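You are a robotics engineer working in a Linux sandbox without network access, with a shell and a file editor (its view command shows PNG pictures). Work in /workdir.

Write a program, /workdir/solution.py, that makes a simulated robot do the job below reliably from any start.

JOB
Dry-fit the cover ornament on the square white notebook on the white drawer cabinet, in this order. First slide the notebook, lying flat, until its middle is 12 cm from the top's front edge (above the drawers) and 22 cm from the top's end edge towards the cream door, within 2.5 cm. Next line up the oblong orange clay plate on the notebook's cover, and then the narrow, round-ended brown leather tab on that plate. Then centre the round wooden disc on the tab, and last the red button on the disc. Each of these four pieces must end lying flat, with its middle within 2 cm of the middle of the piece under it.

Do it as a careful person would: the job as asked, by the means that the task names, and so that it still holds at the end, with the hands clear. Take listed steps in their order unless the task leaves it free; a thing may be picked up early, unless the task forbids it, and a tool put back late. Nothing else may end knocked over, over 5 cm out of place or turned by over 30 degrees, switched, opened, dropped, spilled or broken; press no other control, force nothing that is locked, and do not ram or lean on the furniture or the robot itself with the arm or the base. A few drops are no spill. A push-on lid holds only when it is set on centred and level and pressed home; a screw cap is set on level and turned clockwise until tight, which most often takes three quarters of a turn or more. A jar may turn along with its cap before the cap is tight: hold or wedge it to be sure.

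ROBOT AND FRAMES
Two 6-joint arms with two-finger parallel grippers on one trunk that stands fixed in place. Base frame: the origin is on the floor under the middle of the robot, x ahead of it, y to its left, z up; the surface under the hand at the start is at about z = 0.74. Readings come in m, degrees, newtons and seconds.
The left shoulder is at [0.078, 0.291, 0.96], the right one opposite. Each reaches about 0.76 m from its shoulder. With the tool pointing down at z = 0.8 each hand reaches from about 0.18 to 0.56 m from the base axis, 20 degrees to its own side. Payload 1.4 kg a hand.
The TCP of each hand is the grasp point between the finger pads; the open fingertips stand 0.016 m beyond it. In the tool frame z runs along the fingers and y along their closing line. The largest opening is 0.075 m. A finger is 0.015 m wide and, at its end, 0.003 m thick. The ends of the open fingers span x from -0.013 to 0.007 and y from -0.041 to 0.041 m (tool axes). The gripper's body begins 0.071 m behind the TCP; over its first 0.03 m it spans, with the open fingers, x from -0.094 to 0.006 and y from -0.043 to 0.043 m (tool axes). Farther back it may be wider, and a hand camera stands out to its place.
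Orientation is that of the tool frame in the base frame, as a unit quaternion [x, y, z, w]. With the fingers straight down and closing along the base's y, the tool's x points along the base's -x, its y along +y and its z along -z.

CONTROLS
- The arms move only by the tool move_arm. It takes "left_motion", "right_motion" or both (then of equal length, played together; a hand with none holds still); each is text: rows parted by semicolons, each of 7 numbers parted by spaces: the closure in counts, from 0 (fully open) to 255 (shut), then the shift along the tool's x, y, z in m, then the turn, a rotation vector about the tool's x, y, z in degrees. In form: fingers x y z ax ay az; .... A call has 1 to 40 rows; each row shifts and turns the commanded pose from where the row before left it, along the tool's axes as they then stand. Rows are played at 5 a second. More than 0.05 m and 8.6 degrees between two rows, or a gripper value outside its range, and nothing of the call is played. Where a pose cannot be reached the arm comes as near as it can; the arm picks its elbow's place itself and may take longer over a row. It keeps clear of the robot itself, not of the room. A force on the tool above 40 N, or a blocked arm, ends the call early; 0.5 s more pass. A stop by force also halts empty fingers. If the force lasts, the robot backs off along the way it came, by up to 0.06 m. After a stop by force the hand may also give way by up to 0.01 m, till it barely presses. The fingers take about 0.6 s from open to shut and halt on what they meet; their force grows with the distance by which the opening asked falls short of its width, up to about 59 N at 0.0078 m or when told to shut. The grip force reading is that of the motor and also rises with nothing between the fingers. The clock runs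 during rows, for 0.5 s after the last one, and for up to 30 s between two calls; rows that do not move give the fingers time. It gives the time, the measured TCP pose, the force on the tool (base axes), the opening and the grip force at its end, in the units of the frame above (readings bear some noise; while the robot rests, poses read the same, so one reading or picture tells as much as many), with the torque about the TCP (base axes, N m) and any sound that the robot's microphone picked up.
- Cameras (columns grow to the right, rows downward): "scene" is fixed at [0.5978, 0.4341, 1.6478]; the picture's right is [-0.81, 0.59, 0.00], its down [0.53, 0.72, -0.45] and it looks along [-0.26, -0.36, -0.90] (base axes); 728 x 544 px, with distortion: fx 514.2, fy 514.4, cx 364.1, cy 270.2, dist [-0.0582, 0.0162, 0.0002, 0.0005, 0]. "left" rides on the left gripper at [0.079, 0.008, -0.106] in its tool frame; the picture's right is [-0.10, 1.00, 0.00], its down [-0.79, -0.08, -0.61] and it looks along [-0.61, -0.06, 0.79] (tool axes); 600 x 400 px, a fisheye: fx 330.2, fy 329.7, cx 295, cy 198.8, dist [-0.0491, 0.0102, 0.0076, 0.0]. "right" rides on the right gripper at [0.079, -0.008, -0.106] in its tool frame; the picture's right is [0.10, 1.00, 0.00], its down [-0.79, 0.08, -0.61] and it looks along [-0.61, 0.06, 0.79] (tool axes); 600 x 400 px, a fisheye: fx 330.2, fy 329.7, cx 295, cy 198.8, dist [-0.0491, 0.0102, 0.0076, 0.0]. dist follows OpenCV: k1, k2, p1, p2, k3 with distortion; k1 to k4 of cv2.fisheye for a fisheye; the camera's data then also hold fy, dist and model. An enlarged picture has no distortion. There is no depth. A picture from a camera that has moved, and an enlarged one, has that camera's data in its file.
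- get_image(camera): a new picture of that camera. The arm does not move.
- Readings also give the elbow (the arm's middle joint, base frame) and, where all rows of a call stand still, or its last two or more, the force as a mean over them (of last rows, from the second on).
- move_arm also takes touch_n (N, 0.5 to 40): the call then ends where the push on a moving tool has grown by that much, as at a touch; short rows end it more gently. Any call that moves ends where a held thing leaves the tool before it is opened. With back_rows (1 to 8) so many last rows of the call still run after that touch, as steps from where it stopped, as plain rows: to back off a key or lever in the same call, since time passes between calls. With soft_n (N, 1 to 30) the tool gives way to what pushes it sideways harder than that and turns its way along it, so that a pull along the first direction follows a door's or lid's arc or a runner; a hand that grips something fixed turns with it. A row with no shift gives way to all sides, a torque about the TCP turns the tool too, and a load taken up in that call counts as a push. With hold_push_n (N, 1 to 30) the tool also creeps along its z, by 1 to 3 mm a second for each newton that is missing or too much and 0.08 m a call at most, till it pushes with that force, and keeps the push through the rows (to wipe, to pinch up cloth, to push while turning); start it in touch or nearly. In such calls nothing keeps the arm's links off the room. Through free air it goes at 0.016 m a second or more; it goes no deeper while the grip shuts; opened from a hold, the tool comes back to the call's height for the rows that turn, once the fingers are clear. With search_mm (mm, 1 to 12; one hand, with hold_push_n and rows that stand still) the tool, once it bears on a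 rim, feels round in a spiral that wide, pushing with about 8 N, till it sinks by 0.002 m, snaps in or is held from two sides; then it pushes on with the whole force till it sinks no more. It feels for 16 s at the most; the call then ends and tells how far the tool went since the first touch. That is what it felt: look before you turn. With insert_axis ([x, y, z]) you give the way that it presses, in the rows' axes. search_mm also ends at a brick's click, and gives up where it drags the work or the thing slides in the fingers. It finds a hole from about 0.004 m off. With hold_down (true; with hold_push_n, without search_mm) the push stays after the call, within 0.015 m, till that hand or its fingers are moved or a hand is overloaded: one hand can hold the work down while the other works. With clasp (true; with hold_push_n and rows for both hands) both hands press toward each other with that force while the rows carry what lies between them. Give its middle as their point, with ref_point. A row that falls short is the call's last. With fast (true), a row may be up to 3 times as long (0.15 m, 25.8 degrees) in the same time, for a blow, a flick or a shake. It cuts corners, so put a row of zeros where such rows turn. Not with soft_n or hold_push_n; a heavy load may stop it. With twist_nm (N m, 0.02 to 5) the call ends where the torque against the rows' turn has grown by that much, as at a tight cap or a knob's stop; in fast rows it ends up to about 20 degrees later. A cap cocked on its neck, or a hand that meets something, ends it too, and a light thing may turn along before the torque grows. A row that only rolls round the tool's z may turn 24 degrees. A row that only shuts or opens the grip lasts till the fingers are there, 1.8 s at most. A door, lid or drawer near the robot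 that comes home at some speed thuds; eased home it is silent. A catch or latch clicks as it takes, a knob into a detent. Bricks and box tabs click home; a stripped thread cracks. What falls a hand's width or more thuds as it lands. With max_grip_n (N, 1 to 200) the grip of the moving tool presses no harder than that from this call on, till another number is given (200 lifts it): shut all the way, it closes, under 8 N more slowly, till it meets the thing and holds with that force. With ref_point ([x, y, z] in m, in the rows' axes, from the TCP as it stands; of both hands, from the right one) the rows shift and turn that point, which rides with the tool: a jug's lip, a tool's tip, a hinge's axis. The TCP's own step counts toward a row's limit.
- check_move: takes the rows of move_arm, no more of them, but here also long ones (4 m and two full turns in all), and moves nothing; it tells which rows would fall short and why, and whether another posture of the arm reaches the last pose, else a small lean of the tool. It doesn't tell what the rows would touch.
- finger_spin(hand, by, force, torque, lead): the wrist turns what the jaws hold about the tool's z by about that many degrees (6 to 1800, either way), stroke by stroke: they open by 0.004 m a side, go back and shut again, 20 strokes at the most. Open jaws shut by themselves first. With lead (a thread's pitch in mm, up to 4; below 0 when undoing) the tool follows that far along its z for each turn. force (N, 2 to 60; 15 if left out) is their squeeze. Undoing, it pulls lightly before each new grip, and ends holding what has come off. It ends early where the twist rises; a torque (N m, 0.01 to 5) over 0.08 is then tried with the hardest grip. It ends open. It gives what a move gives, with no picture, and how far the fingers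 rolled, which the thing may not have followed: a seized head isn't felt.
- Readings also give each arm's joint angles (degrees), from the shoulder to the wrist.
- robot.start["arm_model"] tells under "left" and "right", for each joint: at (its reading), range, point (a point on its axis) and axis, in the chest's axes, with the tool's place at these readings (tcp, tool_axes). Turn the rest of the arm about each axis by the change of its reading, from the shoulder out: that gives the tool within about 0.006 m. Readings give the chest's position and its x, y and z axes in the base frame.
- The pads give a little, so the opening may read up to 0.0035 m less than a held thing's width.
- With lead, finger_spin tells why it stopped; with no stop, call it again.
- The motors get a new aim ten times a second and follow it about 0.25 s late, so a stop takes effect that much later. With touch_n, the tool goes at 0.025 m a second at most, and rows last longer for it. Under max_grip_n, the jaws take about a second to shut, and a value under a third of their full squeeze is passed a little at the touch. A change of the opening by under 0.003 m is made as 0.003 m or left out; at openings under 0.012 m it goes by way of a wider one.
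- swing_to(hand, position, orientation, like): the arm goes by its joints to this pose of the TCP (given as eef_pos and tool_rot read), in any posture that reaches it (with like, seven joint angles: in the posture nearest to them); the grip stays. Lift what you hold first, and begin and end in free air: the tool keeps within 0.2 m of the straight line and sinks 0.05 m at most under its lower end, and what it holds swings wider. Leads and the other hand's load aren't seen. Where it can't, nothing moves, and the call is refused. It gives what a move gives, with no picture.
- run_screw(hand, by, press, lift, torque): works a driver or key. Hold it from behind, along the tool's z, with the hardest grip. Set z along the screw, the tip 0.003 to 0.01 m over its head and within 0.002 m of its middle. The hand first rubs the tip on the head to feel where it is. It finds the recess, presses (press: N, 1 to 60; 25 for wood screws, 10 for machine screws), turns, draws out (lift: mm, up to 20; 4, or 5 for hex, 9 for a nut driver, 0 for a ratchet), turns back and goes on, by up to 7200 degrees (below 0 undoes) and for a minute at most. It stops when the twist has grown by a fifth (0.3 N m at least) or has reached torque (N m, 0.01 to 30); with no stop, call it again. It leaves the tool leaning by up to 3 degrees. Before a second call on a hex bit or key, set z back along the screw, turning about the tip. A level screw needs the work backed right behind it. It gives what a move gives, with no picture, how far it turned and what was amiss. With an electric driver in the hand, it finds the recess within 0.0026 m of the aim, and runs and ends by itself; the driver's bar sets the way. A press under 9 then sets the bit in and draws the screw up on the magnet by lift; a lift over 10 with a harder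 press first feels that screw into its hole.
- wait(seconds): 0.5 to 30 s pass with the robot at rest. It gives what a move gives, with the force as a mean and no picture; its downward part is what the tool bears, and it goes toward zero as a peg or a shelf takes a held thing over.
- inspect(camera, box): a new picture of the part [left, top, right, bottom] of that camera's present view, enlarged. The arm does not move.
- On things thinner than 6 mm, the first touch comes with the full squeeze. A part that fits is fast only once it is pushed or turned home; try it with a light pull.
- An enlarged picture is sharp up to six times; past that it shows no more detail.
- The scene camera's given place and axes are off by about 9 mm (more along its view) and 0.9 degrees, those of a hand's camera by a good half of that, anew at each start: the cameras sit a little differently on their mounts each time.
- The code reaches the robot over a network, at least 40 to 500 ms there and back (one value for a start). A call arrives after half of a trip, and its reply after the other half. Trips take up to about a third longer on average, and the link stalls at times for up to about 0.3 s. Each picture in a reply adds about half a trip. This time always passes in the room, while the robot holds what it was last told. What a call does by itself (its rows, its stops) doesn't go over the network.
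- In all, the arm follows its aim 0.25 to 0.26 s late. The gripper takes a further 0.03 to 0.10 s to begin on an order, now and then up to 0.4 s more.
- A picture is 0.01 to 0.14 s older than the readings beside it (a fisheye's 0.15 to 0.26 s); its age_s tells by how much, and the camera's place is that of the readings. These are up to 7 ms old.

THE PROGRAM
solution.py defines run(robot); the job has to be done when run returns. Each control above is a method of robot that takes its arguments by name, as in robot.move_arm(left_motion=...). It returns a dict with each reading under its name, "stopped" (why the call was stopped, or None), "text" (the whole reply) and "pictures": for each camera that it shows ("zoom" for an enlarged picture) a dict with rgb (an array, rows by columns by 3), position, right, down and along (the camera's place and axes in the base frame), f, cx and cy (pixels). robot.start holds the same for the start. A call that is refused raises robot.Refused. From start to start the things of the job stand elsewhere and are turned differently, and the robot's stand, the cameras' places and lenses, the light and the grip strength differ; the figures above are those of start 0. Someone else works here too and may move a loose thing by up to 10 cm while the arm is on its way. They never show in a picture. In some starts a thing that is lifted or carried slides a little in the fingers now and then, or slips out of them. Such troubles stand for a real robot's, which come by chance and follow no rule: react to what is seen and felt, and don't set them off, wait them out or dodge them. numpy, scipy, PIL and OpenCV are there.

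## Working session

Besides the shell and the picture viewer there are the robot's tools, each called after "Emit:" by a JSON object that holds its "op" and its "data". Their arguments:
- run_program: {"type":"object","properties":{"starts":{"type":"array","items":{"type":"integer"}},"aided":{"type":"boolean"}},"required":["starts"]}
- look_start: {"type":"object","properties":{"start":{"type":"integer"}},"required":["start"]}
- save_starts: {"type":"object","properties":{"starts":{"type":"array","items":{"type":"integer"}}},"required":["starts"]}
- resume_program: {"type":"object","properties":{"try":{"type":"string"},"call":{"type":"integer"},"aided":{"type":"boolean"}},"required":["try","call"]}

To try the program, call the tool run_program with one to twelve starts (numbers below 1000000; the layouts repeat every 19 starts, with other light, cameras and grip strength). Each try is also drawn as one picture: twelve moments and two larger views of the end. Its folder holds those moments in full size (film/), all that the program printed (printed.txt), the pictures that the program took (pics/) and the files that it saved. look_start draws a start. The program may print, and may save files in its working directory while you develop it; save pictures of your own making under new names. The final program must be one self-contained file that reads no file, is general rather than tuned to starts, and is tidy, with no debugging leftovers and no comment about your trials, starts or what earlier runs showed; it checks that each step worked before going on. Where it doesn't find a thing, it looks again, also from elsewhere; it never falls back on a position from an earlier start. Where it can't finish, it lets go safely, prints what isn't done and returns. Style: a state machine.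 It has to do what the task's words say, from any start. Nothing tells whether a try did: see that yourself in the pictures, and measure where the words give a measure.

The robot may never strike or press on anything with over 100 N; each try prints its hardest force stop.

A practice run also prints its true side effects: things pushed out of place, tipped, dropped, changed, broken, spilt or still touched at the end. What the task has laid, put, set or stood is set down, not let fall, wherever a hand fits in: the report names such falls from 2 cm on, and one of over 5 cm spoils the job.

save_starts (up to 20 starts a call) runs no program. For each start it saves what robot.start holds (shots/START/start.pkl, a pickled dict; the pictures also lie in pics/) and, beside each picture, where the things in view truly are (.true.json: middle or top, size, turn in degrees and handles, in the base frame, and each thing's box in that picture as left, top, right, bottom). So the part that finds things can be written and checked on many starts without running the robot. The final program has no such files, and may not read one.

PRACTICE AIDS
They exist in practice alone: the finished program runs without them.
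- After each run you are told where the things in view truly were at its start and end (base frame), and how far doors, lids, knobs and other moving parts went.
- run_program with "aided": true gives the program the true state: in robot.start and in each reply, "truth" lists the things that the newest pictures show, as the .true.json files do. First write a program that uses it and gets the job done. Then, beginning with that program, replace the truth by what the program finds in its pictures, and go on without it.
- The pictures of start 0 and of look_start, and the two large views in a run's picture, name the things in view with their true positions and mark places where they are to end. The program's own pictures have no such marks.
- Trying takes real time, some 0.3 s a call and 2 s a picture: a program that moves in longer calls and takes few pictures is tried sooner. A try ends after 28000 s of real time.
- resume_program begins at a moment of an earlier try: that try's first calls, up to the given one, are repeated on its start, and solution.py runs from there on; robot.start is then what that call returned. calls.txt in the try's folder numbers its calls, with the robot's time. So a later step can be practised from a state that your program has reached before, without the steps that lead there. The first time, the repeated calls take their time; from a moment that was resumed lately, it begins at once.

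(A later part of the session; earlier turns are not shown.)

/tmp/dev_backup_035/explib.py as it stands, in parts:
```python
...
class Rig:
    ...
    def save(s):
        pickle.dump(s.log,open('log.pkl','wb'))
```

Emit:
{"op": "run_program", "data": {"starts": [64,65,66,67,68,69]}}

```text
start 64: the program ran to its end; ended at 424 s after 235 calls; force stops 0; side effects: none; picture: runs/039_start64/film.png
truly, at the start (base frame, m): notebook middle [0.484, 0.071, 0.75], turned 90.0 degrees; side cabinet top top [0.512, -0.15, 0.74], turned -90.0 degrees; polymer clay slab middle [0.373, -0.117, 0.744], turned 180.0 degrees; stiff leather tab middle [0.361, -0.248, 0.741], turned 180.0 degrees; wooden magnet blank middle [0.476, -0.214, 0.744], turned 62.0 degrees; coat button middle [0.343, 0.171, 0.742], turned -163.0 degrees; note card middle [0.454, -0.391, 0.819], turned -112.0 degrees; typewriter carriage middle [0.447, -0.387, 0.794], slid to 0.0 (shut 0.0, open 0.04); typewriter r key middle [0.409, -0.352, 0.778], slid to -0.0 (shut 0.0, open 0.003); typewriter e key middle [0.414, -0.34, 0.778], slid to -0.0 (shut 0.0, open 0.003); typewriter t key middle [0.404, -0.364, 0.778], slid to -0.0 (shut 0.0, open 0.003); typewriter w key middle [0.419, -0.328, 0.778], slid to -0.0 (shut 0.0, open 0.003); typewriter y key middle [0.399, -0.376, 0.778], slid to -0.0 (shut 0.0, open 0.003); typewriter q key middle [0.423, -0.317, 0.778], slid to -0.0 (shut 0.0, open 0.003); typewriter u key middle [0.395, -0.388, 0.778], slid to -0.0 (shut 0.0, open 0.003); typewriter d key middle [0.398, -0.341, 0.772], slid to -0.0 (shut 0.0, open 0.003)
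truly, at the end (base frame, m): notebook middle [0.405, 0.009, 0.75], turned 89.0 degrees; side cabinet top top [0.512, -0.15, 0.74], turned -90.0 degrees; polymer clay slab middle [0.404, 0.01, 0.764], turned 179.0 degrees; stiff leather tab middle [0.4, 0.007, 0.769], turned 179.0 degrees; wooden magnet blank middle [0.402, 0.007, 0.774], turned 74.0 degrees; coat button middle [0.402, 0.007, 0.781], turned -174.0 degrees; typewriter space bar middle [0.363, -0.354, 0.762], slid to -0.0 (shut 0.0, open 0.003); typewriter v key middle [0.375, -0.359, 0.766], slid to -0.0 (shut 0.0, open 0.003); typewriter c key middle [0.38, -0.347, 0.766], slid to -0.0 (shut 0.0, open 0.003); typewriter b key middle [0.37, -0.371, 0.766], slid to -0.0 (shut 0.0, open 0.003); typewriter x key middle [0.385, -0.335, 0.766], slid to -0.0 (shut 0.0, open 0.003); typewriter n key middle [0.365, -0.383, 0.766], slid to -0.0 (shut 0.0, open 0.003); typewriter z key middle [0.389, -0.323, 0.766], slid to -0.0 (shut 0.0, open 0.003); typewriter g key middle [0.388, -0.364, 0.772], slid to -0.0 (shut 0.0, open 0.003); typewriter f key middle [0.393, -0.353, 0.772], slid to -0.0 (shut 0.0, open 0.003); typewriter h key middle [0.384, -0.376, 0.772], slid to -0.0 (shut 0.0, open 0.003)
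truly, parts that move: typewriter carriage slides from 0 (shut) to 40 (open) mm: 0 at the start, 0 to 0 on the way, 0 at the end; typewriter r key slides from 0 (shut) to 3 (open) mm: -0 at the start, -0 to -0 on the way, -0 at the end; typewriter e key slides from 0 (shut) to 3 (open) mm: -0 at the start, -0 to -0 on the way, -0 at the end; typewriter t key slides from 0 (shut) to 3 (open) mm: -0 at the start, -0 to -0 on the way, -0 at the end; typewriter w key slides from 0 (shut) to 3 (open) mm: -0 at the start, -0 to -0 on the way, -0 at the end; typewriter y key slides from 0 (shut) to 3 (open) mm: -0 at the start, -0 to -0 on the way, -0 at the end; typewriter q key slides from 0 (shut) to 3 (open) mm: -0 at the start, -0 to -0 on the way, -0 at the end; typewriter u key slides from 0 (shut) to 3 (open) mm: -0 at the start, -0 to -0 on the way, -0 at the end
Done: the notebook is in its place, with plate, tab, disc and button stacked on it.

start 65: the program ran to its end; ended at 459 s after 261 calls; force stops 0; side effects: none; picture: runs/039_start65/film.png
truly, at the start (base frame, m): notebook middle [0.53, 0.09, 0.75], turned 180.0 degrees; side cabinet top top [0.512, -0.15, 0.74], turned -90.0 degrees; polymer clay slab middle [0.403, -0.151, 0.744], turned 180.0 degrees; stiff leather tab middle [0.448, -0.209, 0.741], turned 180.0 degrees; wooden magnet blank middle [0.556, -0.04, 0.744], turned 159.0 degrees; coat button middle [0.406, 0.212, 0.742], turned 71.0 degrees; typewriter a key middle [0.408, -0.317, 0.772], slid to -0.0 (shut 0.0, open 0.003); typewriter q key middle [0.423, -0.317, 0.778], slid to -0.0 (shut 0.0, open 0.003); typewriter z key middle [0.389, -0.323, 0.766], slid to -0.0 (shut 0.0, open 0.003); typewriter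 s key middle [0.403, -0.329, 0.772], slid to -0.0 (shut 0.0, open 0.003); typewriter w key middle [0.419, -0.328, 0.778], slid to -0.0 (shut 0.0, open 0.003); typewriter x key middle [0.385, -0.335, 0.766], slid to -0.0 (shut 0.0, open 0.003); typewriter d key middle [0.398, -0.341, 0.772], slid to -0.0 (shut 0.0, open 0.003); typewriter e key middle [0.414, -0.34, 0.778], slid to -0.0 (shut 0.0, open 0.003); typewriter c key middle [0.38, -0.347, 0.766], slid to -0.0 (shut 0.0, open 0.003); typewriter f key middle [0.393, -0.353, 0.772], slid to -0.0 (shut 0.0, open 0.003)
truly, at the end (base frame, m): notebook middle [0.415, 0.011, 0.75], turned 177.0 degrees; side cabinet top top [0.512, -0.15, 0.74], turned -90.0 degrees; polymer clay slab middle [0.413, 0.011, 0.764], turned 177.0 degrees; stiff leather tab middle [0.413, 0.011, 0.769], turned 177.0 degrees; wooden magnet blank middle [0.417, 0.014, 0.774], turned 171.0 degrees; coat button middle [0.415, 0.015, 0.781], turned 94.0 degrees; typewriter space bar middle [0.363, -0.354, 0.762], slid to -0.0 (shut 0.0, open 0.003); typewriter c key middle [0.38, -0.347, 0.766], slid to -0.0 (shut 0.0, open 0.003); typewriter v key middle [0.375, -0.359, 0.766], slid to -0.0 (shut 0.0, open 0.003); typewriter x key middle [0.385, -0.335, 0.766], slid to -0.0 (shut 0.0, open 0.003); typewriter b key middle [0.37, -0.371, 0.766], slid to -0.0 (shut 0.0, open 0.003); typewriter z key middle [0.389, -0.323, 0.766], slid to -0.0 (shut 0.0, open 0.003); typewriter f key middle [0.393, -0.353, 0.772], slid to -0.0 (shut 0.0, open 0.003); typewriter n key middle [0.365, -0.383, 0.766], slid to -0.0 (shut 0.0, open 0.003); typewriter g key middle [0.388, -0.364, 0.772], slid to -0.0 (shut 0.0, open 0.003); typewriter d key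 middle [0.398, -0.341, 0.772], slid to -0.0 (shut 0.0, open 0.003)
truly, parts that move: typewriter a key slides from 0 (shut) to 3 (open) mm: -0 at the start, -0 to -0 on the way, -0 at the end; typewriter q key slides from 0 (shut) to 3 (open) mm: -0 at the start, -0 to -0 on the way, -0 at the end; typewriter z key slides from 0 (shut) to 3 (open) mm: -0 at the start, -0 to -0 on the way, -0 at the end; typewriter s key slides from 0 (shut) to 3 (open) mm: -0 at the start, -0 to -0 on the way, -0 at the end; typewriter w key slides from 0 (shut) to 3 (open) mm: -0 at the start, -0 to -0 on the way, -0 at the end; typewriter x key slides from 0 (shut) to 3 (open) mm: -0 at the start, -0 to -0 on the way, -0 at the end; typewriter d key slides from 0 (shut) to 3 (open) mm: -0 at the start, -0 to -0 on the way, -0 at the end; typewriter e key slides from 0 (shut) to 3 (open) mm: -0 at the start, -0 to -0 on the way, -0 at the end
Done: the notebook is in its place, with plate, tab, disc and button stacked on it.

start 66: the program ran to its end; ended at 495 s after 273 calls; force stops 0; side effects: none; picture: runs/039_start66/film.png
truly, at the start (base frame, m): notebook middle [0.53, 0.14, 0.75], turned 180.0 degrees; side cabinet top top [0.512, -0.1, 0.74], turned -90.0 degrees; polymer clay slab middle [0.406, -0.055, 0.744], turned 180.0 degrees; stiff leather tab middle [0.354, -0.183, 0.741], turned 180.0 degrees; wooden magnet blank middle [0.439, -0.174, 0.744], turned 127.0 degrees; coat button middle [0.34, 0.223, 0.742], turned 56.0 degrees; typewriter z key middle [0.389, -0.273, 0.766], slid to -0.0 (shut 0.0, open 0.003); typewriter a key middle [0.408, -0.267, 0.772], slid to -0.0 (shut 0.0, open 0.003); typewriter q key middle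 [0.423, -0.267, 0.778], slid to -0.0 (shut 0.0, open 0.003); typewriter s key middle [0.403, -0.279, 0.772], slid to -0.0 (shut 0.0, open 0.003); typewriter x key middle [0.385, -0.285, 0.766], slid to -0.0 (shut 0.0, open 0.003); typewriter w key middle [0.419, -0.278, 0.778], slid to -0.0 (shut 0.0, open 0.003); typewriter d key middle [0.398, -0.291, 0.772], slid to -0.0 (shut 0.0, open 0.003); typewriter c key middle [0.38, -0.297, 0.766], slid to -0.0 (shut 0.0, open 0.003); typewriter e key middle [0.414, -0.29, 0.778], slid to -0.0 (shut 0.0, open 0.003); typewriter space bar middle [0.363, -0.304, 0.762], slid to -0.0 (shut 0.0, open 0.003)
truly, at the end (base frame, m): notebook middle [0.416, 0.063, 0.75], turned 177.0 degrees; side cabinet top top [0.512, -0.1, 0.74], turned -90.0 degrees; polymer clay slab middle [0.412, 0.066, 0.764], turned 177.0 degrees; stiff leather tab middle [0.407, 0.063, 0.769], turned 178.0 degrees; wooden magnet blank middle [0.409, 0.065, 0.774], turned 127.0 degrees; coat button middle [0.405, 0.067, 0.781], turned 50.0 degrees; typewriter m key middle [0.361, -0.345, 0.766], slid to -0.0 (shut 0.0, open 0.003); typewriter n key middle [0.365, -0.333, 0.766], slid to -0.0 (shut 0.0, open 0.003); typewriter k key middle [0.374, -0.35, 0.772], slid to -0.0 (shut 0.0, open 0.003); typewriter l key middle [0.369, -0.362, 0.772], slid to -0.0 (shut 0.0, open 0.003); typewriter j key middle [0.379, -0.338, 0.772], slid to -0.0 (shut 0.0, open 0.003); typewriter b key middle [0.37, -0.321, 0.766], slid to -0.0 (shut 0.0, open 0.003); typewriter space bar middle [0.363, -0.304, 0.762], slid to -0.0 (shut 0.0, open 0.003); typewriter h key middle [0.384, -0.326, 0.772], slid to -0.0 (shut 0.0, open 0.003); typewriter o key middle [0.385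, -0.361, 0.778], slid to -0.0 (shut 0.0, open 0.003); typewriter i key middle [0.39, -0.35, 0.778], slid to -0.0 (shut 0.0, open 0.003)
truly, parts that move: typewriter z key slides from 0 (shut) to 3 (open) mm: -0 at the start, -0 to -0 on the way, -0 at the end; typewriter a key slides from 0 (shut) to 3 (open) mm: -0 at the start, -0 to -0 on the way, -0 at the end; typewriter q key slides from 0 (shut) to 3 (open) mm: -0 at the start, -0 to -0 on the way, -0 at the end; typewriter s key slides from 0 (shut) to 3 (open) mm: -0 at the start, -0 to -0 on the way, -0 at the end; typewriter x key slides from 0 (shut) to 3 (open) mm: -0 at the start, -0 to -0 on the way, -0 at the end; typewriter w key slides from 0 (shut) to 3 (open) mm: -0 at the start, -0 to -0 on the way, -0 at the end; typewriter d key slides from 0 (shut) to 3 (open) mm: -0 at the start, -0 to -0 on the way, -0 at the end; typewriter c key slides from 0 (shut) to 3 (open) mm: -0 at the start, -0 to -0 on the way, -0 at the end
Done: the notebook is in its place, with plate, tab, disc and button stacked on it.

start 67: the program ran to its end; ended at 608 s after 299 calls; force stops 0; side effects: none; picture: runs/039_start67/film.png
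truly, at the start (base frame, m): notebook middle [0.53, 0.14, 0.75], turned 180.0 degrees; side cabinet top top [0.512, -0.1, 0.74], turned -90.0 degrees; polymer clay slab middle [0.498, -0.185, 0.744], turned 180.0 degrees; stiff leather tab middle [0.325, -0.201, 0.741], turned 180.0 degrees; wooden magnet blank middle [0.405, -0.099, 0.744], turned -36.0 degrees; coat button middle [0.394, 0.21, 0.742], turned -92.0 degrees; typewriter q key middle [0.423, -0.267, 0.778], slid to -0.0 (shut 0.0, open 0.003); typewriter a key middle [0.408, -0.267, 0.772], slid to -0.0 (shut 0.0, open 0.003); typewriter w key middle [0.419, -0.278, 0.778], slid to -0.0 (shut 0.0, open 0.003); typewriter z key middle [0.389, -0.273, 0.766], slid to -0.0 (shut 0.0, open 0.003); typewriter s key middle [0.403, -0.279, 0.772], slid to -0.0 (shut 0.0, open 0.003); typewriter e key middle [0.414, -0.29, 0.778], slid to -0.0 (shut 0.0, open 0.003); typewriter x key middle [0.385, -0.285, 0.766], slid to -0.0 (shut 0.0, open 0.003); typewriter d key middle [0.398, -0.291, 0.772], slid to -0.0 (shut 0.0, open 0.003); typewriter r key middle [0.409, -0.302, 0.778], slid to -0.0 (shut 0.0, open 0.003); typewriter c key middle [0.38, -0.297, 0.766], slid to -0.0 (shut 0.0, open 0.003)
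truly, at the end (base frame, m): notebook middle [0.416, 0.061, 0.75], turned 178.0 degrees; side cabinet top top [0.512, -0.1, 0.74], turned -90.0 degrees; polymer clay slab middle [0.413, 0.06, 0.764], turned 178.0 degrees; stiff leather tab middle [0.413, 0.061, 0.769], turned 179.0 degrees; wooden magnet blank middle [0.416, 0.064, 0.774], turned -36.0 degrees; coat button middle [0.415, 0.064, 0.781], turned -96.0 degrees; typewriter m key middle [0.361, -0.345, 0.766], slid to -0.0 (shut 0.0, open 0.003); typewriter n key middle [0.365, -0.333, 0.766], slid to -0.0 (shut 0.0, open 0.003); typewriter space bar middle [0.363, -0.304, 0.762], slid to -0.0 (shut 0.0, open 0.003); typewriter b key middle [0.37, -0.321, 0.766], slid to -0.0 (shut 0.0, open 0.003); typewriter k key middle [0.374, -0.35, 0.772], slid to -0.0 (shut 0.0, open 0.003); typewriter j key middle [0.379, -0.338, 0.772], slid to -0.0 (shut 0.0, open 0.003); typewriter l key middle [0.369, -0.362, 0.772], slid to -0.0 (shut 0.0, open 0.003); typewriter h key middle [0.384, -0.326, 0.772], slid to -0.0 (shut 0.0, open 0.003); typewriter v key middle [0.375, -0.309, 0.766], slid to -0.0 (shut 0.0, open 0.003); typewriter i key middle [0.39, -0.35, 0.778], slid to -0.0 (shut 0.0, open 0.003)
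truly, parts that move: typewriter q key slides from 0 (shut) to 3 (open) mm: -0 at the start, -0 to -0 on the way, -0 at the end; typewriter a key slides from 0 (shut) to 3 (open) mm: -0 at the start, -0 to -0 on the way, -0 at the end; typewriter w key slides from 0 (shut) to 3 (open) mm: -0 at the start, -0 to -0 on the way, -0 at the end; typewriter z key slides from 0 (shut) to 3 (open) mm: -0 at the start, -0 to -0 on the way, -0 at the end; typewriter s key slides from 0 (shut) to 3 (open) mm: -0 at the start, -0 to -0 on the way, -0 at the end; typewriter e key slides from 0 (shut) to 3 (open) mm: -0 at the start, -0 to -0 on the way, -0 at the end; typewriter x key slides from 0 (shut) to 3 (open) mm: -0 at the start, -0 to -0 on the way, -0 at the end; typewriter d key slides from 0 (shut) to 3 (open) mm: -0 at the start, -0 to -0 on the way, -0 at the end
Done: the notebook is in its place, with plate, tab, disc and button stacked on it.

start 68: the program ran to its end; ended at 562 s after 271 calls; force stops 0; side effects: none; picture: runs/039_start68/film.png
truly, at the start (base frame, m): notebook middle [0.543, 0.05, 0.75], turned 179.0 degrees; side cabinet top top [0.512, -0.15, 0.74], turned -90.0 degrees; polymer clay slab middle [0.436, -0.157, 0.744], turned 180.0 degrees; stiff leather tab middle [0.41, -0.212, 0.741], turned 180.0 degrees; wooden magnet blank middle [0.54, -0.211, 0.744], turned -149.0 degrees; coat button middle [0.403, 0.162, 0.742], turned -87.0 degrees; typewriter a key middle [0.408, -0.317, 0.772], slid to -0.0 (shut 0.0, open 0.003); typewriter q key middle [0.423, -0.317, 0.778], slid to -0.0 (shut 0.0, open 0.003); typewriter z key middle [0.389, -0.323, 0.766], slid to -0.0 (shut 0.0, open 0.003); typewriter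 s key middle [0.403, -0.329, 0.772], slid to -0.0 (shut 0.0, open 0.003); typewriter w key middle [0.419, -0.328, 0.778], slid to -0.0 (shut 0.0, open 0.003); typewriter x key middle [0.385, -0.335, 0.766], slid to -0.0 (shut 0.0, open 0.003); typewriter e key middle [0.414, -0.34, 0.778], slid to -0.0 (shut 0.0, open 0.003); typewriter d key middle [0.398, -0.341, 0.772], slid to -0.0 (shut 0.0, open 0.003); typewriter c key middle [0.38, -0.347, 0.766], slid to -0.0 (shut 0.0, open 0.003); typewriter r key middle [0.409, -0.352, 0.778], slid to -0.0 (shut 0.0, open 0.003)
truly, at the end (base frame, m): notebook middle [0.408, 0.009, 0.75], turned 174.0 degrees; side cabinet top top [0.512, -0.15, 0.74], turned -90.0 degrees; polymer clay slab middle [0.405, 0.009, 0.764], turned 174.0 degrees; stiff leather tab middle [0.402, 0.008, 0.769], turned 174.0 degrees; wooden magnet blank middle [0.402, 0.009, 0.774], turned -138.0 degrees; coat button middle [0.401, 0.01, 0.781], turned -99.0 degrees; typewriter space bar middle [0.363, -0.354, 0.762], slid to -0.0 (shut 0.0, open 0.003); typewriter c key middle [0.38, -0.347, 0.766], slid to -0.0 (shut 0.0, open 0.003); typewriter v key middle [0.375, -0.359, 0.766], slid to -0.0 (shut 0.0, open 0.003); typewriter x key middle [0.385, -0.335, 0.766], slid to -0.0 (shut 0.0, open 0.003); typewriter b key middle [0.37, -0.371, 0.766], slid to -0.0 (shut 0.0, open 0.003); typewriter z key middle [0.389, -0.323, 0.766], slid to -0.0 (shut 0.0, open 0.003); typewriter f key middle [0.393, -0.353, 0.772], slid to -0.0 (shut 0.0, open 0.003); typewriter n key middle [0.365, -0.383, 0.766], slid to -0.0 (shut 0.0, open 0.003); typewriter g key middle [0.388, -0.364, 0.772], slid to -0.0 (shut 0.0, open 0.003); typewriter d key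 middle [0.398, -0.341, 0.772], slid to -0.0 (shut 0.0, open 0.003)
truly, parts that move: typewriter a key slides from 0 (shut) to 3 (open) mm: -0 at the start, -0 to -0 on the way, -0 at the end; typewriter q key slides from 0 (shut) to 3 (open) mm: -0 at the start, -0 to -0 on the way, -0 at the end; typewriter z key slides from 0 (shut) to 3 (open) mm: -0 at the start, -0 to -0 on the way, -0 at the end; typewriter s key slides from 0 (shut) to 3 (open) mm: -0 at the start, -0 to -0 on the way, -0 at the end; typewriter w key slides from 0 (shut) to 3 (open) mm: -0 at the start, -0 to -0 on the way, -0 at the end; typewriter x key slides from 0 (shut) to 3 (open) mm: -0 at the start, -0 to -0 on the way, -0 at the end; typewriter e key slides from 0 (shut) to 3 (open) mm: -0 at the start, -0 to -0 on the way, -0 at the end; typewriter d key slides from 0 (shut) to 3 (open) mm: -0 at the start, -0 to -0 on the way, -0 at the end
Done: the notebook is in its place, with plate, tab, disc and button stacked on it.

start 69: the program ran to its end; ended at 525 s after 279 calls; force stops 0; side effects: none; picture: runs/039_start69/film.png
truly, at the start (base frame, m): notebook middle [0.58, 0.09, 0.75], turned 180.0 degrees; side cabinet top top [0.562, -0.15, 0.74], turned -90.0 degrees; polymer clay slab middle [0.409, -0.125, 0.744], turned 180.0 degrees; stiff leather tab middle [0.396, -0.211, 0.741], turned 180.0 degrees; wooden magnet blank middle [0.632, -0.098, 0.744], turned 114.0 degrees; coat button middle [0.447, 0.172, 0.742], turned 110.0 degrees; typewriter z key middle [0.439, -0.323, 0.766], slid to -0.0 (shut 0.0, open 0.003); typewriter a key middle [0.458, -0.317, 0.772], slid to -0.0 (shut 0.0, open 0.003); typewriter x key middle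 [0.435, -0.335, 0.766], slid to -0.0 (shut 0.0, open 0.003); typewriter s key middle [0.453, -0.329, 0.772], slid to -0.0 (shut 0.0, open 0.003); typewriter q key middle [0.473, -0.317, 0.778], slid to -0.0 (shut 0.0, open 0.003); typewriter d key middle [0.448, -0.341, 0.772], slid to -0.0 (shut 0.0, open 0.003); typewriter w key middle [0.469, -0.328, 0.778], slid to -0.0 (shut 0.0, open 0.003); typewriter c key middle [0.43, -0.347, 0.766], slid to -0.0 (shut 0.0, open 0.003); typewriter space bar middle [0.413, -0.354, 0.762], slid to -0.0 (shut 0.0, open 0.003); typewriter e key middle [0.464, -0.34, 0.778], slid to -0.0 (shut 0.0, open 0.003)
truly, at the end (base frame, m): notebook middle [0.474, 0.011, 0.75], turned 179.0 degrees; side cabinet top top [0.562, -0.15, 0.74], turned -90.0 degrees; polymer clay slab middle [0.47, 0.01, 0.764], turned 179.0 degrees; stiff leather tab middle [0.466, 0.01, 0.769], turned 179.0 degrees; wooden magnet blank middle [0.471, 0.014, 0.774], turned 121.0 degrees; coat button middle [0.472, 0.012, 0.781], turned 106.0 degrees; typewriter space bar middle [0.413, -0.354, 0.762], slid to -0.0 (shut 0.0, open 0.003); typewriter b key middle [0.42, -0.371, 0.766], slid to -0.0 (shut 0.0, open 0.003); typewriter v key middle [0.425, -0.359, 0.766], slid to -0.0 (shut 0.0, open 0.003); typewriter n key middle [0.415, -0.383, 0.766], slid to -0.0 (shut 0.0, open 0.003); typewriter c key middle [0.43, -0.347, 0.766], slid to -0.0 (shut 0.0, open 0.003); typewriter x key middle [0.435, -0.335, 0.766], slid to -0.0 (shut 0.0, open 0.003); typewriter h key middle [0.434, -0.376, 0.772], slid to -0.0 (shut 0.0, open 0.003); typewriter g key middle [0.438, -0.365, 0.772], slid to -0.0 (shut 0.0, open 0.003); typewriter z key middle [0.439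, -0.323, 0.766], slid to -0.0 (shut 0.0, open 0.003); typewriter j key middle [0.429, -0.388, 0.772], slid to -0.0 (shut 0.0, open 0.003)
truly, parts that move: typewriter z key slides from 0 (shut) to 3 (open) mm: -0 at the start, -0 to -0 on the way, -0 at the end; typewriter a key slides from 0 (shut) to 3 (open) mm: -0 at the start, -0 to -0 on the way, -0 at the end; typewriter x key slides from 0 (shut) to 3 (open) mm: -0 at the start, -0 to -0 on the way, -0 at the end; typewriter s key slides from 0 (shut) to 3 (open) mm: -0 at the start, -0 to -0 on the way, -0 at the end; typewriter q key slides from 0 (shut) to 3 (open) mm: -0 at the start, -0 to -0 on the way, -0 at the end; typewriter d key slides from 0 (shut) to 3 (open) mm: -0 at the start, -0 to -0 on the way, -0 at the end; typewriter w key slides from 0 (shut) to 3 (open) mm: -0 at the start, -0 to -0 on the way, -0 at the end; typewriter c key slides from 0 (shut) to 3 (open) mm: -0 at the start, -0 to -0 on the way, -0 at the end
Done: the notebook is in its place, with plate, tab, disc and button stacked on it.
```

Emit:
{"op": "run_program", "data": {"starts": [70,71,72,73,74,75]}}

```text
start 70: the program ran to its end; ended at 577 s after 298 calls; force stops 0; side effects: none; picture: runs/040_start70/film.png
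truly, at the start (base frame, m): notebook middle [0.53, 0.09, 0.75], turned 180.0 degrees; side cabinet top top [0.512, -0.15, 0.74], turned -90.0 degrees; polymer clay slab middle [0.376, -0.145, 0.744], turned 180.0 degrees; stiff leather tab middle [0.514, -0.23, 0.741], turned 180.0 degrees; wooden magnet blank middle [0.545, -0.092, 0.744], turned -49.0 degrees; coat button middle [0.349, 0.164, 0.742], turned 150.0 degrees; typewriter a key middle [0.408, -0.317, 0.772], slid to -0.0 (shut 0.0, open 0.003); typewriter q key middle [0.423, -0.317, 0.778], slid to -0.0 (shut 0.0, open 0.003); typewriter z key middle [0.389, -0.323, 0.766], slid to -0.0 (shut 0.0, open 0.003); typewriter s key middle [0.403, -0.329, 0.772], slid to -0.0 (shut 0.0, open 0.003); typewriter w key middle [0.419, -0.328, 0.778], slid to -0.0 (shut 0.0, open 0.003); typewriter x key middle [0.385, -0.335, 0.766], slid to -0.0 (shut 0.0, open 0.003); typewriter e key middle [0.414, -0.34, 0.778], slid to -0.0 (shut 0.0, open 0.003); typewriter d key middle [0.398, -0.341, 0.772], slid to -0.0 (shut 0.0, open 0.003); typewriter c key middle [0.38, -0.347, 0.766], slid to -0.0 (shut 0.0, open 0.003); typewriter r key middle [0.409, -0.352, 0.778], slid to -0.0 (shut 0.0, open 0.003)
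truly, at the end (base frame, m): notebook middle [0.409, 0.005, 0.75], turned 177.0 degrees; side cabinet top top [0.512, -0.15, 0.74], turned -90.0 degrees; polymer clay slab middle [0.408, 0.007, 0.764], turned 177.0 degrees; stiff leather tab middle [0.408, 0.01, 0.769], turned 177.0 degrees; wooden magnet blank middle [0.406, 0.009, 0.774], turned -36.0 degrees; coat button middle [0.406, 0.009, 0.781], turned 139.0 degrees; typewriter space bar middle [0.363, -0.354, 0.762], slid to -0.0 (shut 0.0, open 0.003); typewriter x key middle [0.385, -0.335, 0.766], slid to -0.0 (shut 0.0, open 0.003); typewriter c key middle [0.38, -0.347, 0.766], slid to -0.0 (shut 0.0, open 0.003); typewriter z key middle [0.389, -0.323, 0.766], slid to -0.0 (shut 0.0, open 0.003); typewriter v key middle [0.375, -0.359, 0.766], slid to -0.0 (shut 0.0, open 0.003); typewriter b key middle [0.37, -0.371, 0.766], slid to -0.0 (shut 0.0, open 0.003); typewriter d key middle [0.398, -0.341, 0.772], slid to -0.0 (shut 0.0, open 0.003); typewriter f key middle [0.393, -0.353, 0.772], slid to -0.0 (shut 0.0, open 0.003); typewriter s key middle [0.403, -0.329, 0.772], slid to -0.0 (shut 0.0, open 0.003); typewriter g key middle [0.388, -0.364, 0.772], slid to -0.0 (shut 0.0, open 0.003)
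truly, parts that move: typewriter a key slides from 0 (shut) to 3 (open) mm: -0 at the start, -0 to -0 on the way, -0 at the end; typewriter q key slides from 0 (shut) to 3 (open) mm: -0 at the start, -0 to -0 on the way, -0 at the end; typewriter z key slides from 0 (shut) to 3 (open) mm: -0 at the start, -0 to -0 on the way, -0 at the end; typewriter s key slides from 0 (shut) to 3 (open) mm: -0 at the start, -0 to -0 on the way, -0 at the end; typewriter w key slides from 0 (shut) to 3 (open) mm: -0 at the start, -0 to -0 on the way, -0 at the end; typewriter x key slides from 0 (shut) to 3 (open) mm: -0 at the start, -0 to -0 on the way, -0 at the end; typewriter e key slides from 0 (shut) to 3 (open) mm: -0 at the start, -0 to -0 on the way, -0 at the end; typewriter d key slides from 0 (shut) to 3 (open) mm: -0 at the start, -0 to -0 on the way, -0 at the end
Done: the notebook is in its place, with plate, tab, disc and button stacked on it.

start 71: the program ran to its end; ended at 478 s after 267 calls; force stops 0; side effects: none; picture: runs/040_start71/film.png
truly, at the start (base frame, m): notebook middle [0.53, 0.09, 0.75], turned 180.0 degrees; side cabinet top top [0.512, -0.15, 0.74], turned -90.0 degrees; polymer clay slab middle [0.446, -0.182, 0.744], turned 180.0 degrees; stiff leather tab middle [0.392, -0.229, 0.741], turned 180.0 degrees; wooden magnet blank middle [0.595, -0.123, 0.744], turned 49.0 degrees; coat button middle [0.392, 0.162, 0.742], turned -71.0 degrees; typewriter a key middle [0.408, -0.317, 0.772], slid to -0.0 (shut 0.0, open 0.003); typewriter z key middle [0.389, -0.323, 0.766], slid to -0.0 (shut 0.0, open 0.003); typewriter q key middle [0.423, -0.317, 0.778], slid to -0.0 (shut 0.0, open 0.003); typewriter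 s key middle [0.403, -0.329, 0.772], slid to -0.0 (shut 0.0, open 0.003); typewriter w key middle [0.419, -0.328, 0.778], slid to -0.0 (shut 0.0, open 0.003); typewriter x key middle [0.385, -0.335, 0.766], slid to -0.0 (shut 0.0, open 0.003); typewriter d key middle [0.398, -0.341, 0.772], slid to -0.0 (shut 0.0, open 0.003); typewriter e key middle [0.414, -0.34, 0.778], slid to -0.0 (shut 0.0, open 0.003); typewriter c key middle [0.38, -0.347, 0.766], slid to -0.0 (shut 0.0, open 0.003); typewriter space bar middle [0.363, -0.354, 0.762], slid to -0.0 (shut 0.0, open 0.003)
truly, at the end (base frame, m): notebook middle [0.412, 0.01, 0.75], turned 176.0 degrees; side cabinet top top [0.512, -0.15, 0.74], turned -90.0 degrees; polymer clay slab middle [0.41, 0.01, 0.764], turned 176.0 degrees; stiff leather tab middle [0.409, 0.009, 0.769], turned 176.0 degrees; wooden magnet blank middle [0.413, 0.013, 0.774], turned 61.0 degrees; coat button middle [0.411, 0.015, 0.781], turned -80.0 degrees; typewriter space bar middle [0.363, -0.354, 0.762], slid to -0.0 (shut 0.0, open 0.003); typewriter v key middle [0.375, -0.359, 0.766], slid to -0.0 (shut 0.0, open 0.003); typewriter c key middle [0.38, -0.347, 0.766], slid to -0.0 (shut 0.0, open 0.003); typewriter b key middle [0.37, -0.371, 0.766], slid to -0.0 (shut 0.0, open 0.003); typewriter x key middle [0.385, -0.335, 0.766], slid to -0.0 (shut 0.0, open 0.003); typewriter n key middle [0.365, -0.383, 0.766], slid to -0.0 (shut 0.0, open 0.003); typewriter g key middle [0.388, -0.364, 0.772], slid to -0.0 (shut 0.0, open 0.003); typewriter f key middle [0.393, -0.353, 0.772], slid to -0.0 (shut 0.0, open 0.003); typewriter z key middle [0.389, -0.323, 0.766], slid to -0.0 (shut 0.0, open 0.003); typewriter h key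 middle [0.384, -0.376, 0.772], slid to -0.0 (shut 0.0, open 0.003)
truly, parts that move: typewriter a key slides from 0 (shut) to 3 (open) mm: -0 at the start, -0 to -0 on the way, -0 at the end; typewriter z key slides from 0 (shut) to 3 (open) mm: -0 at the start, -0 to -0 on the way, -0 at the end; typewriter q key slides from 0 (shut) to 3 (open) mm: -0 at the start, -0 to -0 on the way, -0 at the end; typewriter s key slides from 0 (shut) to 3 (open) mm: -0 at the start, -0 to -0 on the way, -0 at the end; typewriter w key slides from 0 (shut) to 3 (open) mm: -0 at the start, -0 to -0 on the way, -0 at the end; typewriter x key slides from 0 (shut) to 3 (open) mm: -0 at the start, -0 to -0 on the way, -0 at the end; typewriter d key slides from 0 (shut) to 3 (open) mm: -0 at the start, -0 to -0 on the way, -0 at the end; typewriter e key slides from 0 (shut) to 3 (open) mm: -0 at the start, -0 to -0 on the way, -0 at the end
Done: the notebook is in its place, with plate, tab, disc and button stacked on it.

start 72: the program ran to its end; ended at 620 s after 346 calls; force stops 0; side effects: none; picture: runs/040_start72/film.png
truly, at the start (base frame, m): notebook middle [0.53, 0.04, 0.75], turned 180.0 degrees; side cabinet top top [0.512, -0.2, 0.74], turned -90.0 degrees; polymer clay slab middle [0.346, -0.181, 0.744], turned 180.0 degrees; stiff leather tab middle [0.378, -0.29, 0.741], turned 180.0 degrees; wooden magnet blank middle [0.539, -0.293, 0.744], turned -98.0 degrees; coat button middle [0.372, 0.152, 0.742], turned -70.0 degrees; typewriter a key middle [0.408, -0.367, 0.772], slid to -0.0 (shut 0.0, open 0.003); typewriter q key middle [0.423, -0.367, 0.778], slid to -0.0 (shut 0.0, open 0.003); typewriter z key middle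 [0.389, -0.373, 0.766], slid to -0.0 (shut 0.0, open 0.003); typewriter w key middle [0.419, -0.378, 0.778], slid to -0.0 (shut 0.0, open 0.003); typewriter s key middle [0.403, -0.379, 0.772], slid to -0.0 (shut 0.0, open 0.003); typewriter x key middle [0.385, -0.385, 0.766], slid to -0.0 (shut 0.0, open 0.003); typewriter e key middle [0.414, -0.39, 0.778], slid to -0.0 (shut 0.0, open 0.003); typewriter d key middle [0.398, -0.391, 0.772], slid to -0.0 (shut 0.0, open 0.003); typewriter c key middle [0.38, -0.397, 0.766], slid to -0.0 (shut 0.0, open 0.003); typewriter r key middle [0.409, -0.402, 0.778], slid to -0.0 (shut 0.0, open 0.003)
truly, at the end (base frame, m): notebook middle [0.413, -0.041, 0.75], turned -177.0 degrees; side cabinet top top [0.512, -0.2, 0.74], turned -90.0 degrees; polymer clay slab middle [0.41, -0.041, 0.764], turned -177.0 degrees; stiff leather tab middle [0.407, -0.043, 0.769], turned -178.0 degrees; wooden magnet blank middle [0.408, -0.042, 0.774], turned -91.0 degrees; coat button middle [0.407, -0.042, 0.781], turned -70.0 degrees; typewriter z key middle [0.389, -0.373, 0.766], slid to -0.0 (shut 0.0, open 0.003); typewriter x key middle [0.385, -0.385, 0.766], slid to -0.0 (shut 0.0, open 0.003); typewriter space bar middle [0.363, -0.404, 0.762], slid to -0.0 (shut 0.0, open 0.003); typewriter c key middle [0.38, -0.397, 0.766], slid to -0.0 (shut 0.0, open 0.003); typewriter a key middle [0.408, -0.367, 0.772], slid to -0.0 (shut 0.0, open 0.003); typewriter s key middle [0.403, -0.379, 0.772], slid to -0.0 (shut 0.0, open 0.003); typewriter d key middle [0.398, -0.391, 0.772], slid to -0.0 (shut 0.0, open 0.003); typewriter v key middle [0.375, -0.409, 0.766], slid to -0.0 (shut 0.0, open 0.003); typewriter f key middle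 [0.393, -0.403, 0.772], slid to -0.0 (shut 0.0, open 0.003); typewriter w key middle [0.419, -0.378, 0.778], slid to -0.0 (shut 0.0, open 0.003)
truly, parts that move: typewriter a key slides from 0 (shut) to 3 (open) mm: -0 at the start, -0 to -0 on the way, -0 at the end; typewriter q key slides from 0 (shut) to 3 (open) mm: -0 at the start, -0 to -0 on the way, -0 at the end; typewriter z key slides from 0 (shut) to 3 (open) mm: -0 at the start, -0 to -0 on the way, -0 at the end; typewriter w key slides from 0 (shut) to 3 (open) mm: -0 at the start, -0 to -0 on the way, -0 at the end; typewriter s key slides from 0 (shut) to 3 (open) mm: -0 at the start, -0 to -0 on the way, -0 at the end; typewriter x key slides from 0 (shut) to 3 (open) mm: -0 at the start, -0 to -0 on the way, -0 at the end; typewriter e key slides from 0 (shut) to 3 (open) mm: -0 at the start, -0 to -0 on the way, -0 at the end; typewriter d key slides from 0 (shut) to 3 (open) mm: -0 at the start, -0 to -0 on the way, -0 at the end
Done: the notebook is in its place, with plate, tab, disc and button stacked on it.

start 73: the program ran to its end; ended at 484 s after 276 calls; force stops 0; side effects: none; picture: runs/040_start73/film.png
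truly, at the start (base frame, m): notebook middle [0.53, 0.14, 0.75], turned 180.0 degrees; side cabinet top top [0.512, -0.1, 0.74], turned -90.0 degrees; polymer clay slab middle [0.343, -0.058, 0.744], turned 180.0 degrees; stiff leather tab middle [0.414, -0.189, 0.741], turned 180.0 degrees; wooden magnet blank middle [0.482, -0.116, 0.744], turned 29.0 degrees; coat button middle [0.315, 0.21, 0.742], turned 154.0 degrees; typewriter q key middle [0.423, -0.267, 0.778], slid to -0.0 (shut 0.0, open 0.003); typewriter a key middle [0.408, -0.267, 0.772], slid to -0.0 (shut 0.0, open 0.003); typewriter w key middle [0.419, -0.278, 0.778], slid to -0.0 (shut 0.0, open 0.003); typewriter s key middle [0.403, -0.279, 0.772], slid to -0.0 (shut 0.0, open 0.003); typewriter z key middle [0.389, -0.273, 0.766], slid to -0.0 (shut 0.0, open 0.003); typewriter e key middle [0.414, -0.29, 0.778], slid to -0.0 (shut 0.0, open 0.003); typewriter d key middle [0.398, -0.291, 0.772], slid to -0.0 (shut 0.0, open 0.003); typewriter x key middle [0.385, -0.285, 0.766], slid to -0.0 (shut 0.0, open 0.003); typewriter r key middle [0.409, -0.302, 0.778], slid to -0.0 (shut 0.0, open 0.003); typewriter f key middle [0.393, -0.303, 0.772], slid to -0.0 (shut 0.0, open 0.003)
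truly, at the end (base frame, m): notebook middle [0.415, 0.055, 0.75], turned 176.0 degrees; side cabinet top top [0.512, -0.1, 0.74], turned -90.0 degrees; polymer clay slab middle [0.414, 0.056, 0.764], turned 176.0 degrees; stiff leather tab middle [0.411, 0.055, 0.769], turned 177.0 degrees; wooden magnet blank middle [0.413, 0.057, 0.774], turned 30.0 degrees; coat button middle [0.412, 0.057, 0.781], turned 150.0 degrees; typewriter m key middle [0.361, -0.345, 0.766], slid to -0.0 (shut 0.0, open 0.003); typewriter n key middle [0.365, -0.333, 0.766], slid to -0.0 (shut 0.0, open 0.003); typewriter k key middle [0.374, -0.35, 0.772], slid to -0.0 (shut 0.0, open 0.003); typewriter j key middle [0.379, -0.338, 0.772], slid to -0.0 (shut 0.0, open 0.003); typewriter b key middle [0.37, -0.321, 0.766], slid to -0.0 (shut 0.0, open 0.003); typewriter l key middle [0.369, -0.362, 0.772], slid to -0.0 (shut 0.0, open 0.003); typewriter space bar middle [0.363, -0.304, 0.762], slid to -0.0 (shut 0.0, open 0.003); typewriter h key middle [0.384, -0.326, 0.772], slid to -0.0 (shut 0.0, open 0.003); typewriter i key middle [0.39, -0.35, 0.778], slid to -0.0 (shut 0.0, open 0.003); typewriter v key middle [0.375, -0.309, 0.766], slid to -0.0 (shut 0.0, open 0.003)
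truly, parts that move: typewriter q key slides from 0 (shut) to 3 (open) mm: -0 at the start, -0 to -0 on the way, -0 at the end; typewriter a key slides from 0 (shut) to 3 (open) mm: -0 at the start, -0 to -0 on the way, -0 at the end; typewriter w key slides from 0 (shut) to 3 (open) mm: -0 at the start, -0 to -0 on the way, -0 at the end; typewriter s key slides from 0 (shut) to 3 (open) mm: -0 at the start, -0 to -0 on the way, -0 at the end; typewriter z key slides from 0 (shut) to 3 (open) mm: -0 at the start, -0 to -0 on the way, -0 at the end; typewriter e key slides from 0 (shut) to 3 (open) mm: -0 at the start, -0 to -0 on the way, -0 at the end; typewriter d key slides from 0 (shut) to 3 (open) mm: -0 at the start, -0 to -0 on the way, -0 at the end; typewriter x key slides from 0 (shut) to 3 (open) mm: -0 at the start, -0 to -0 on the way, -0 at the end
Done: the notebook is in its place, with plate, tab, disc and button stacked on it.

start 74: the program ran to its end; ended at 551 s after 275 calls; force stops 0; side effects: none; picture: runs/040_start74/film.png
truly, at the start (base frame, m): notebook middle [0.53, 0.04, 0.75], turned 180.0 degrees; side cabinet top top [0.512, -0.2, 0.74], turned -90.0 degrees; polymer clay slab middle [0.465, -0.189, 0.744], turned 180.0 degrees; stiff leather tab middle [0.415, -0.272, 0.741], turned 180.0 degrees; wooden magnet blank middle [0.573, -0.163, 0.744], turned 35.0 degrees; coat button middle [0.366, 0.111, 0.742], turned -43.0 degrees; typewriter a key middle [0.408, -0.367, 0.772], slid to -0.0 (shut 0.0, open 0.003); typewriter q key middle [0.423, -0.367, 0.778], slid to -0.0 (shut 0.0, open 0.003); typewriter z key middle [0.389, -0.373, 0.766], slid to -0.0 (shut 0.0, open 0.003); typewriter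 s key middle [0.403, -0.379, 0.772], slid to -0.0 (shut 0.0, open 0.003); typewriter w key middle [0.419, -0.378, 0.778], slid to -0.0 (shut 0.0, open 0.003); typewriter x key middle [0.385, -0.385, 0.766], slid to -0.0 (shut 0.0, open 0.003); typewriter d key middle [0.398, -0.391, 0.772], slid to -0.0 (shut 0.0, open 0.003); typewriter e key middle [0.414, -0.39, 0.778], slid to -0.0 (shut 0.0, open 0.003); typewriter c key middle [0.38, -0.397, 0.766], slid to -0.0 (shut 0.0, open 0.003); typewriter f key middle [0.393, -0.403, 0.772], slid to -0.0 (shut 0.0, open 0.003)
truly, at the end (base frame, m): notebook middle [0.415, -0.039, 0.75], turned 179.0 degrees; side cabinet top top [0.512, -0.2, 0.74], turned -90.0 degrees; polymer clay slab middle [0.412, -0.04, 0.764], turned 179.0 degrees; stiff leather tab middle [0.409, -0.044, 0.769], turned -180.0 degrees; wooden magnet blank middle [0.413, -0.04, 0.774], turned 40.0 degrees; coat button middle [0.414, -0.042, 0.781], turned -43.0 degrees; typewriter z key middle [0.389, -0.373, 0.766], slid to -0.0 (shut 0.0, open 0.003); typewriter x key middle [0.385, -0.385, 0.766], slid to -0.0 (shut 0.0, open 0.003); typewriter space bar middle [0.363, -0.404, 0.762], slid to -0.0 (shut 0.0, open 0.003); typewriter c key middle [0.38, -0.397, 0.766], slid to -0.0 (shut 0.0, open 0.003); typewriter a key middle [0.408, -0.367, 0.772], slid to -0.0 (shut 0.0, open 0.003); typewriter s key middle [0.403, -0.379, 0.772], slid to -0.0 (shut 0.0, open 0.003); typewriter d key middle [0.398, -0.391, 0.772], slid to -0.0 (shut 0.0, open 0.003); typewriter v key middle [0.375, -0.409, 0.766], slid to -0.0 (shut 0.0, open 0.003); typewriter w key middle [0.419, -0.378, 0.778], slid to -0.0 (shut 0.0, open 0.003); typewriter q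 key middle [0.423, -0.367, 0.778], slid to -0.0 (shut 0.0, open 0.003)
truly, parts that move: typewriter a key slides from 0 (shut) to 3 (open) mm: -0 at the start, -0 to -0 on the way, -0 at the end; typewriter q key slides from 0 (shut) to 3 (open) mm: -0 at the start, -0 to -0 on the way, -0 at the end; typewriter z key slides from 0 (shut) to 3 (open) mm: -0 at the start, -0 to -0 on the way, -0 at the end; typewriter s key slides from 0 (shut) to 3 (open) mm: -0 at the start, -0 to -0 on the way, -0 at the end; typewriter w key slides from 0 (shut) to 3 (open) mm: -0 at the start, -0 to -0 on the way, -0 at the end; typewriter x key slides from 0 (shut) to 3 (open) mm: -0 at the start, -0 to -0 on the way, -0 at the end; typewriter d key slides from 0 (shut) to 3 (open) mm: -0 at the start, -0 to -0 on the way, -0 at the end; typewriter e key slides from 0 (shut) to 3 (open) mm: -0 at the start, -0 to -0 on the way, -0 at the end
Done: the notebook is in its place, with plate, tab, disc and button stacked on it.

start 75: the program ran to its end; ended at 522 s after 266 calls; force stops 0; side effects: none; picture: runs/040_start75/film.png
truly, at the start (base frame, m): notebook middle [0.526, 0.051, 0.75], turned 1.0 degrees; side cabinet top top [0.562, -0.2, 0.74], turned -90.0 degrees; polymer clay slab middle [0.413, -0.222, 0.744], turned 180.0 degrees; stiff leather tab middle [0.392, -0.295, 0.741], turned 180.0 degrees; wooden magnet blank middle [0.525, -0.216, 0.744], turned -145.0 degrees; coat button middle [0.4, 0.114, 0.742], turned 171.0 degrees; typewriter z key middle [0.439, -0.373, 0.766], slid to -0.0 (shut 0.0, open 0.003); typewriter a key middle [0.458, -0.367, 0.772], slid to -0.0 (shut 0.0, open 0.003); typewriter x key middle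 [0.435, -0.385, 0.766], slid to -0.0 (shut 0.0, open 0.003); typewriter s key middle [0.453, -0.379, 0.772], slid to -0.0 (shut 0.0, open 0.003); typewriter q key middle [0.473, -0.367, 0.778], slid to -0.0 (shut 0.0, open 0.003); typewriter space bar middle [0.413, -0.404, 0.762], slid to -0.0 (shut 0.0, open 0.003); typewriter c key middle [0.43, -0.397, 0.766], slid to -0.0 (shut 0.0, open 0.003); typewriter d key middle [0.448, -0.391, 0.772], slid to -0.0 (shut 0.0, open 0.003); typewriter w key middle [0.469, -0.378, 0.778], slid to -0.0 (shut 0.0, open 0.003); typewriter f key middle [0.443, -0.403, 0.772], slid to -0.0 (shut 0.0, open 0.003)
truly, at the end (base frame, m): notebook middle [0.465, -0.046, 0.75], turned 0.0 degrees; side cabinet top top [0.562, -0.2, 0.74], turned -90.0 degrees; polymer clay slab middle [0.464, -0.044, 0.764], turned -179.0 degrees; stiff leather tab middle [0.457, -0.048, 0.769], turned -179.0 degrees; wooden magnet blank middle [0.462, -0.044, 0.774], turned -147.0 degrees; coat button middle [0.461, -0.045, 0.781], turned 159.0 degrees; typewriter space bar middle [0.413, -0.404, 0.762], slid to -0.0 (shut 0.0, open 0.003); typewriter z key middle [0.439, -0.373, 0.766], slid to -0.0 (shut 0.0, open 0.003); typewriter x key middle [0.435, -0.385, 0.766], slid to -0.0 (shut 0.0, open 0.003); typewriter s key middle [0.453, -0.379, 0.772], slid to -0.0 (shut 0.0, open 0.003); typewriter d key middle [0.448, -0.391, 0.772], slid to -0.0 (shut 0.0, open 0.003); typewriter a key middle [0.458, -0.367, 0.772], slid to -0.0 (shut 0.0, open 0.003); typewriter n key middle [0.415, -0.433, 0.766], slid to -0.0 (shut 0.0, open 0.003); typewriter g key middle [0.438, -0.415, 0.772], slid to -0.0 (shut 0.0, open 0.003); typewriter m key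 middle [0.411, -0.445, 0.766], slid to -0.0 (shut 0.0, open 0.003); typewriter w key middle [0.469, -0.378, 0.778], slid to -0.0 (shut 0.0, open 0.003)
truly, parts that move: typewriter z key slides from 0 (shut) to 3 (open) mm: -0 at the start, -0 to -0 on the way, -0 at the end; typewriter a key slides from 0 (shut) to 3 (open) mm: -0 at the start, -0 to -0 on the way, -0 at the end; typewriter x key slides from 0 (shut) to 3 (open) mm: -0 at the start, -0 to -0 on the way, -0 at the end; typewriter s key slides from 0 (shut) to 3 (open) mm: -0 at the start, -0 to -0 on the way, -0 at the end; typewriter q key slides from 0 (shut) to 3 (open) mm: -0 at the start, -0 to -0 on the way, -0 at the end; typewriter space bar slides from 0 (shut) to 3 (open) mm: -0 at the start, -0 to -0 on the way, -0 at the end; typewriter c key slides from 0 (shut) to 3 (open) mm: -0 at the start, -0 to -0 on the way, -0 at the end; typewriter d key slides from 0 (shut) to 3 (open) mm: -0 at the start, -0 to -0 on the way, -0 at the end
Done: the notebook is in its place, with plate, tab, disc and button stacked on it.
```

```bash
cd /workdir/runs; for d in 039_start* 040_start*; do echo "$d pics $(ls $d/pics/*.png | wc -l) calls $(wc -l < $d/calls.txt) :: $(cat $d/printed.txt | tr '\n' ' ')"; done; head -12 040_start72/calls.txt | cut -c1-200; ls 040_start72
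cat > /tmp/sheet.py <<'EOF'
import sys,glob
from PIL import Image, ImageDraw
out=sys.argv[1]; runs=sys.argv[2:]
W,H,N=132,88,15
rows=[]
for r in runs:
    fs=sorted(glob.glob(f'/workdir/runs/{r}/pics/*.png'))
    rows.append((r,fs))
tot=sum((len(fs)+N-1)//N*H+14 for _,fs in rows)
im=Image.new('RGB',(W*N,tot),'black'); d=ImageDraw.Draw(im); y=0
for r,fs in rows:
    d.text((2,y+1),r,fill='yellow'); y+=14
    for i,f in enumerate(fs):
        x0,y0=i%N*W,y+i//N*H
        im.paste(Image.open(f).convert('RGB').resize((W,H),Image.LANCZOS),(x0,y0))
        d.text((x0+2,y0+1),f.split('/')[-1][:5],fill='red')
    y+=(len(fs)+N-1)//N*H
im.save(out)
EOF
python3 /tmp/sheet.py /tmp/sA.png 039_start64 039_start65 039_start66 039_start67; python3 /tmp/sheet.py /tmp/sB.png 039_start68 039_start69 040_start70 040_start71; python3 /tmp/sheet.py /tmp/sC.png 040_start72 040_start73 040_start74 040_start75
```

```text
039_start64 pics 36 calls 235 :: Done: the notebook is in its place, with plate, tab, disc and button stacked on it. 
039_start65 pics 38 calls 261 :: Done: the notebook is in its place, with plate, tab, disc and button stacked on it. 
039_start66 pics 40 calls 273 :: Done: the notebook is in its place, with plate, tab, disc and button stacked on it. 
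039_start67 pics 42 calls 299 :: Done: the notebook is in its place, with plate, tab, disc and button stacked on it. 
039_start68 pics 40 calls 271 :: Done: the notebook is in its place, with plate, tab, disc and button stacked on it. 
039_start69 pics 41 calls 279 :: Done: the notebook is in its place, with plate, tab, disc and button stacked on it. 
040_start70 pics 43 calls 298 :: Done: the notebook is in its place, with plate, tab, disc and button stacked on it. 
040_start71 pics 40 calls 267 :: Done: the notebook is in its place, with plate, tab, disc and button stacked on it. 
040_start72 pics 49 calls 346 :: Done: the notebook is in its place, with plate, tab, disc and button stacked on it. 
040_start73 pics 40 calls 276 :: Done: the notebook is in its place, with plate, tab, disc and button stacked on it. 
040_start74 pics 41 calls 275 :: Done: the notebook is in its place, with plate, tab, disc and button stacked on it. 
040_start75 pics 43 calls 266 :: Done: the notebook is in its place, with plate, tab, disc and button stacked on it. 
1 2.7 s move_arm
2 5.9 s move_arm
3 7.0 s wait
4 7.0 s get_image
5 13.3 s move_arm
6 19.1 s move_arm
7 20.1 s wait
8 20.2 s get_image
9 28.3 s move_arm
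10 29.3 s wait
11 29.4 s get_image
12 34.5 s move_arm
calls.txt
film
film.png
pics
printed.txt
solution.py
```

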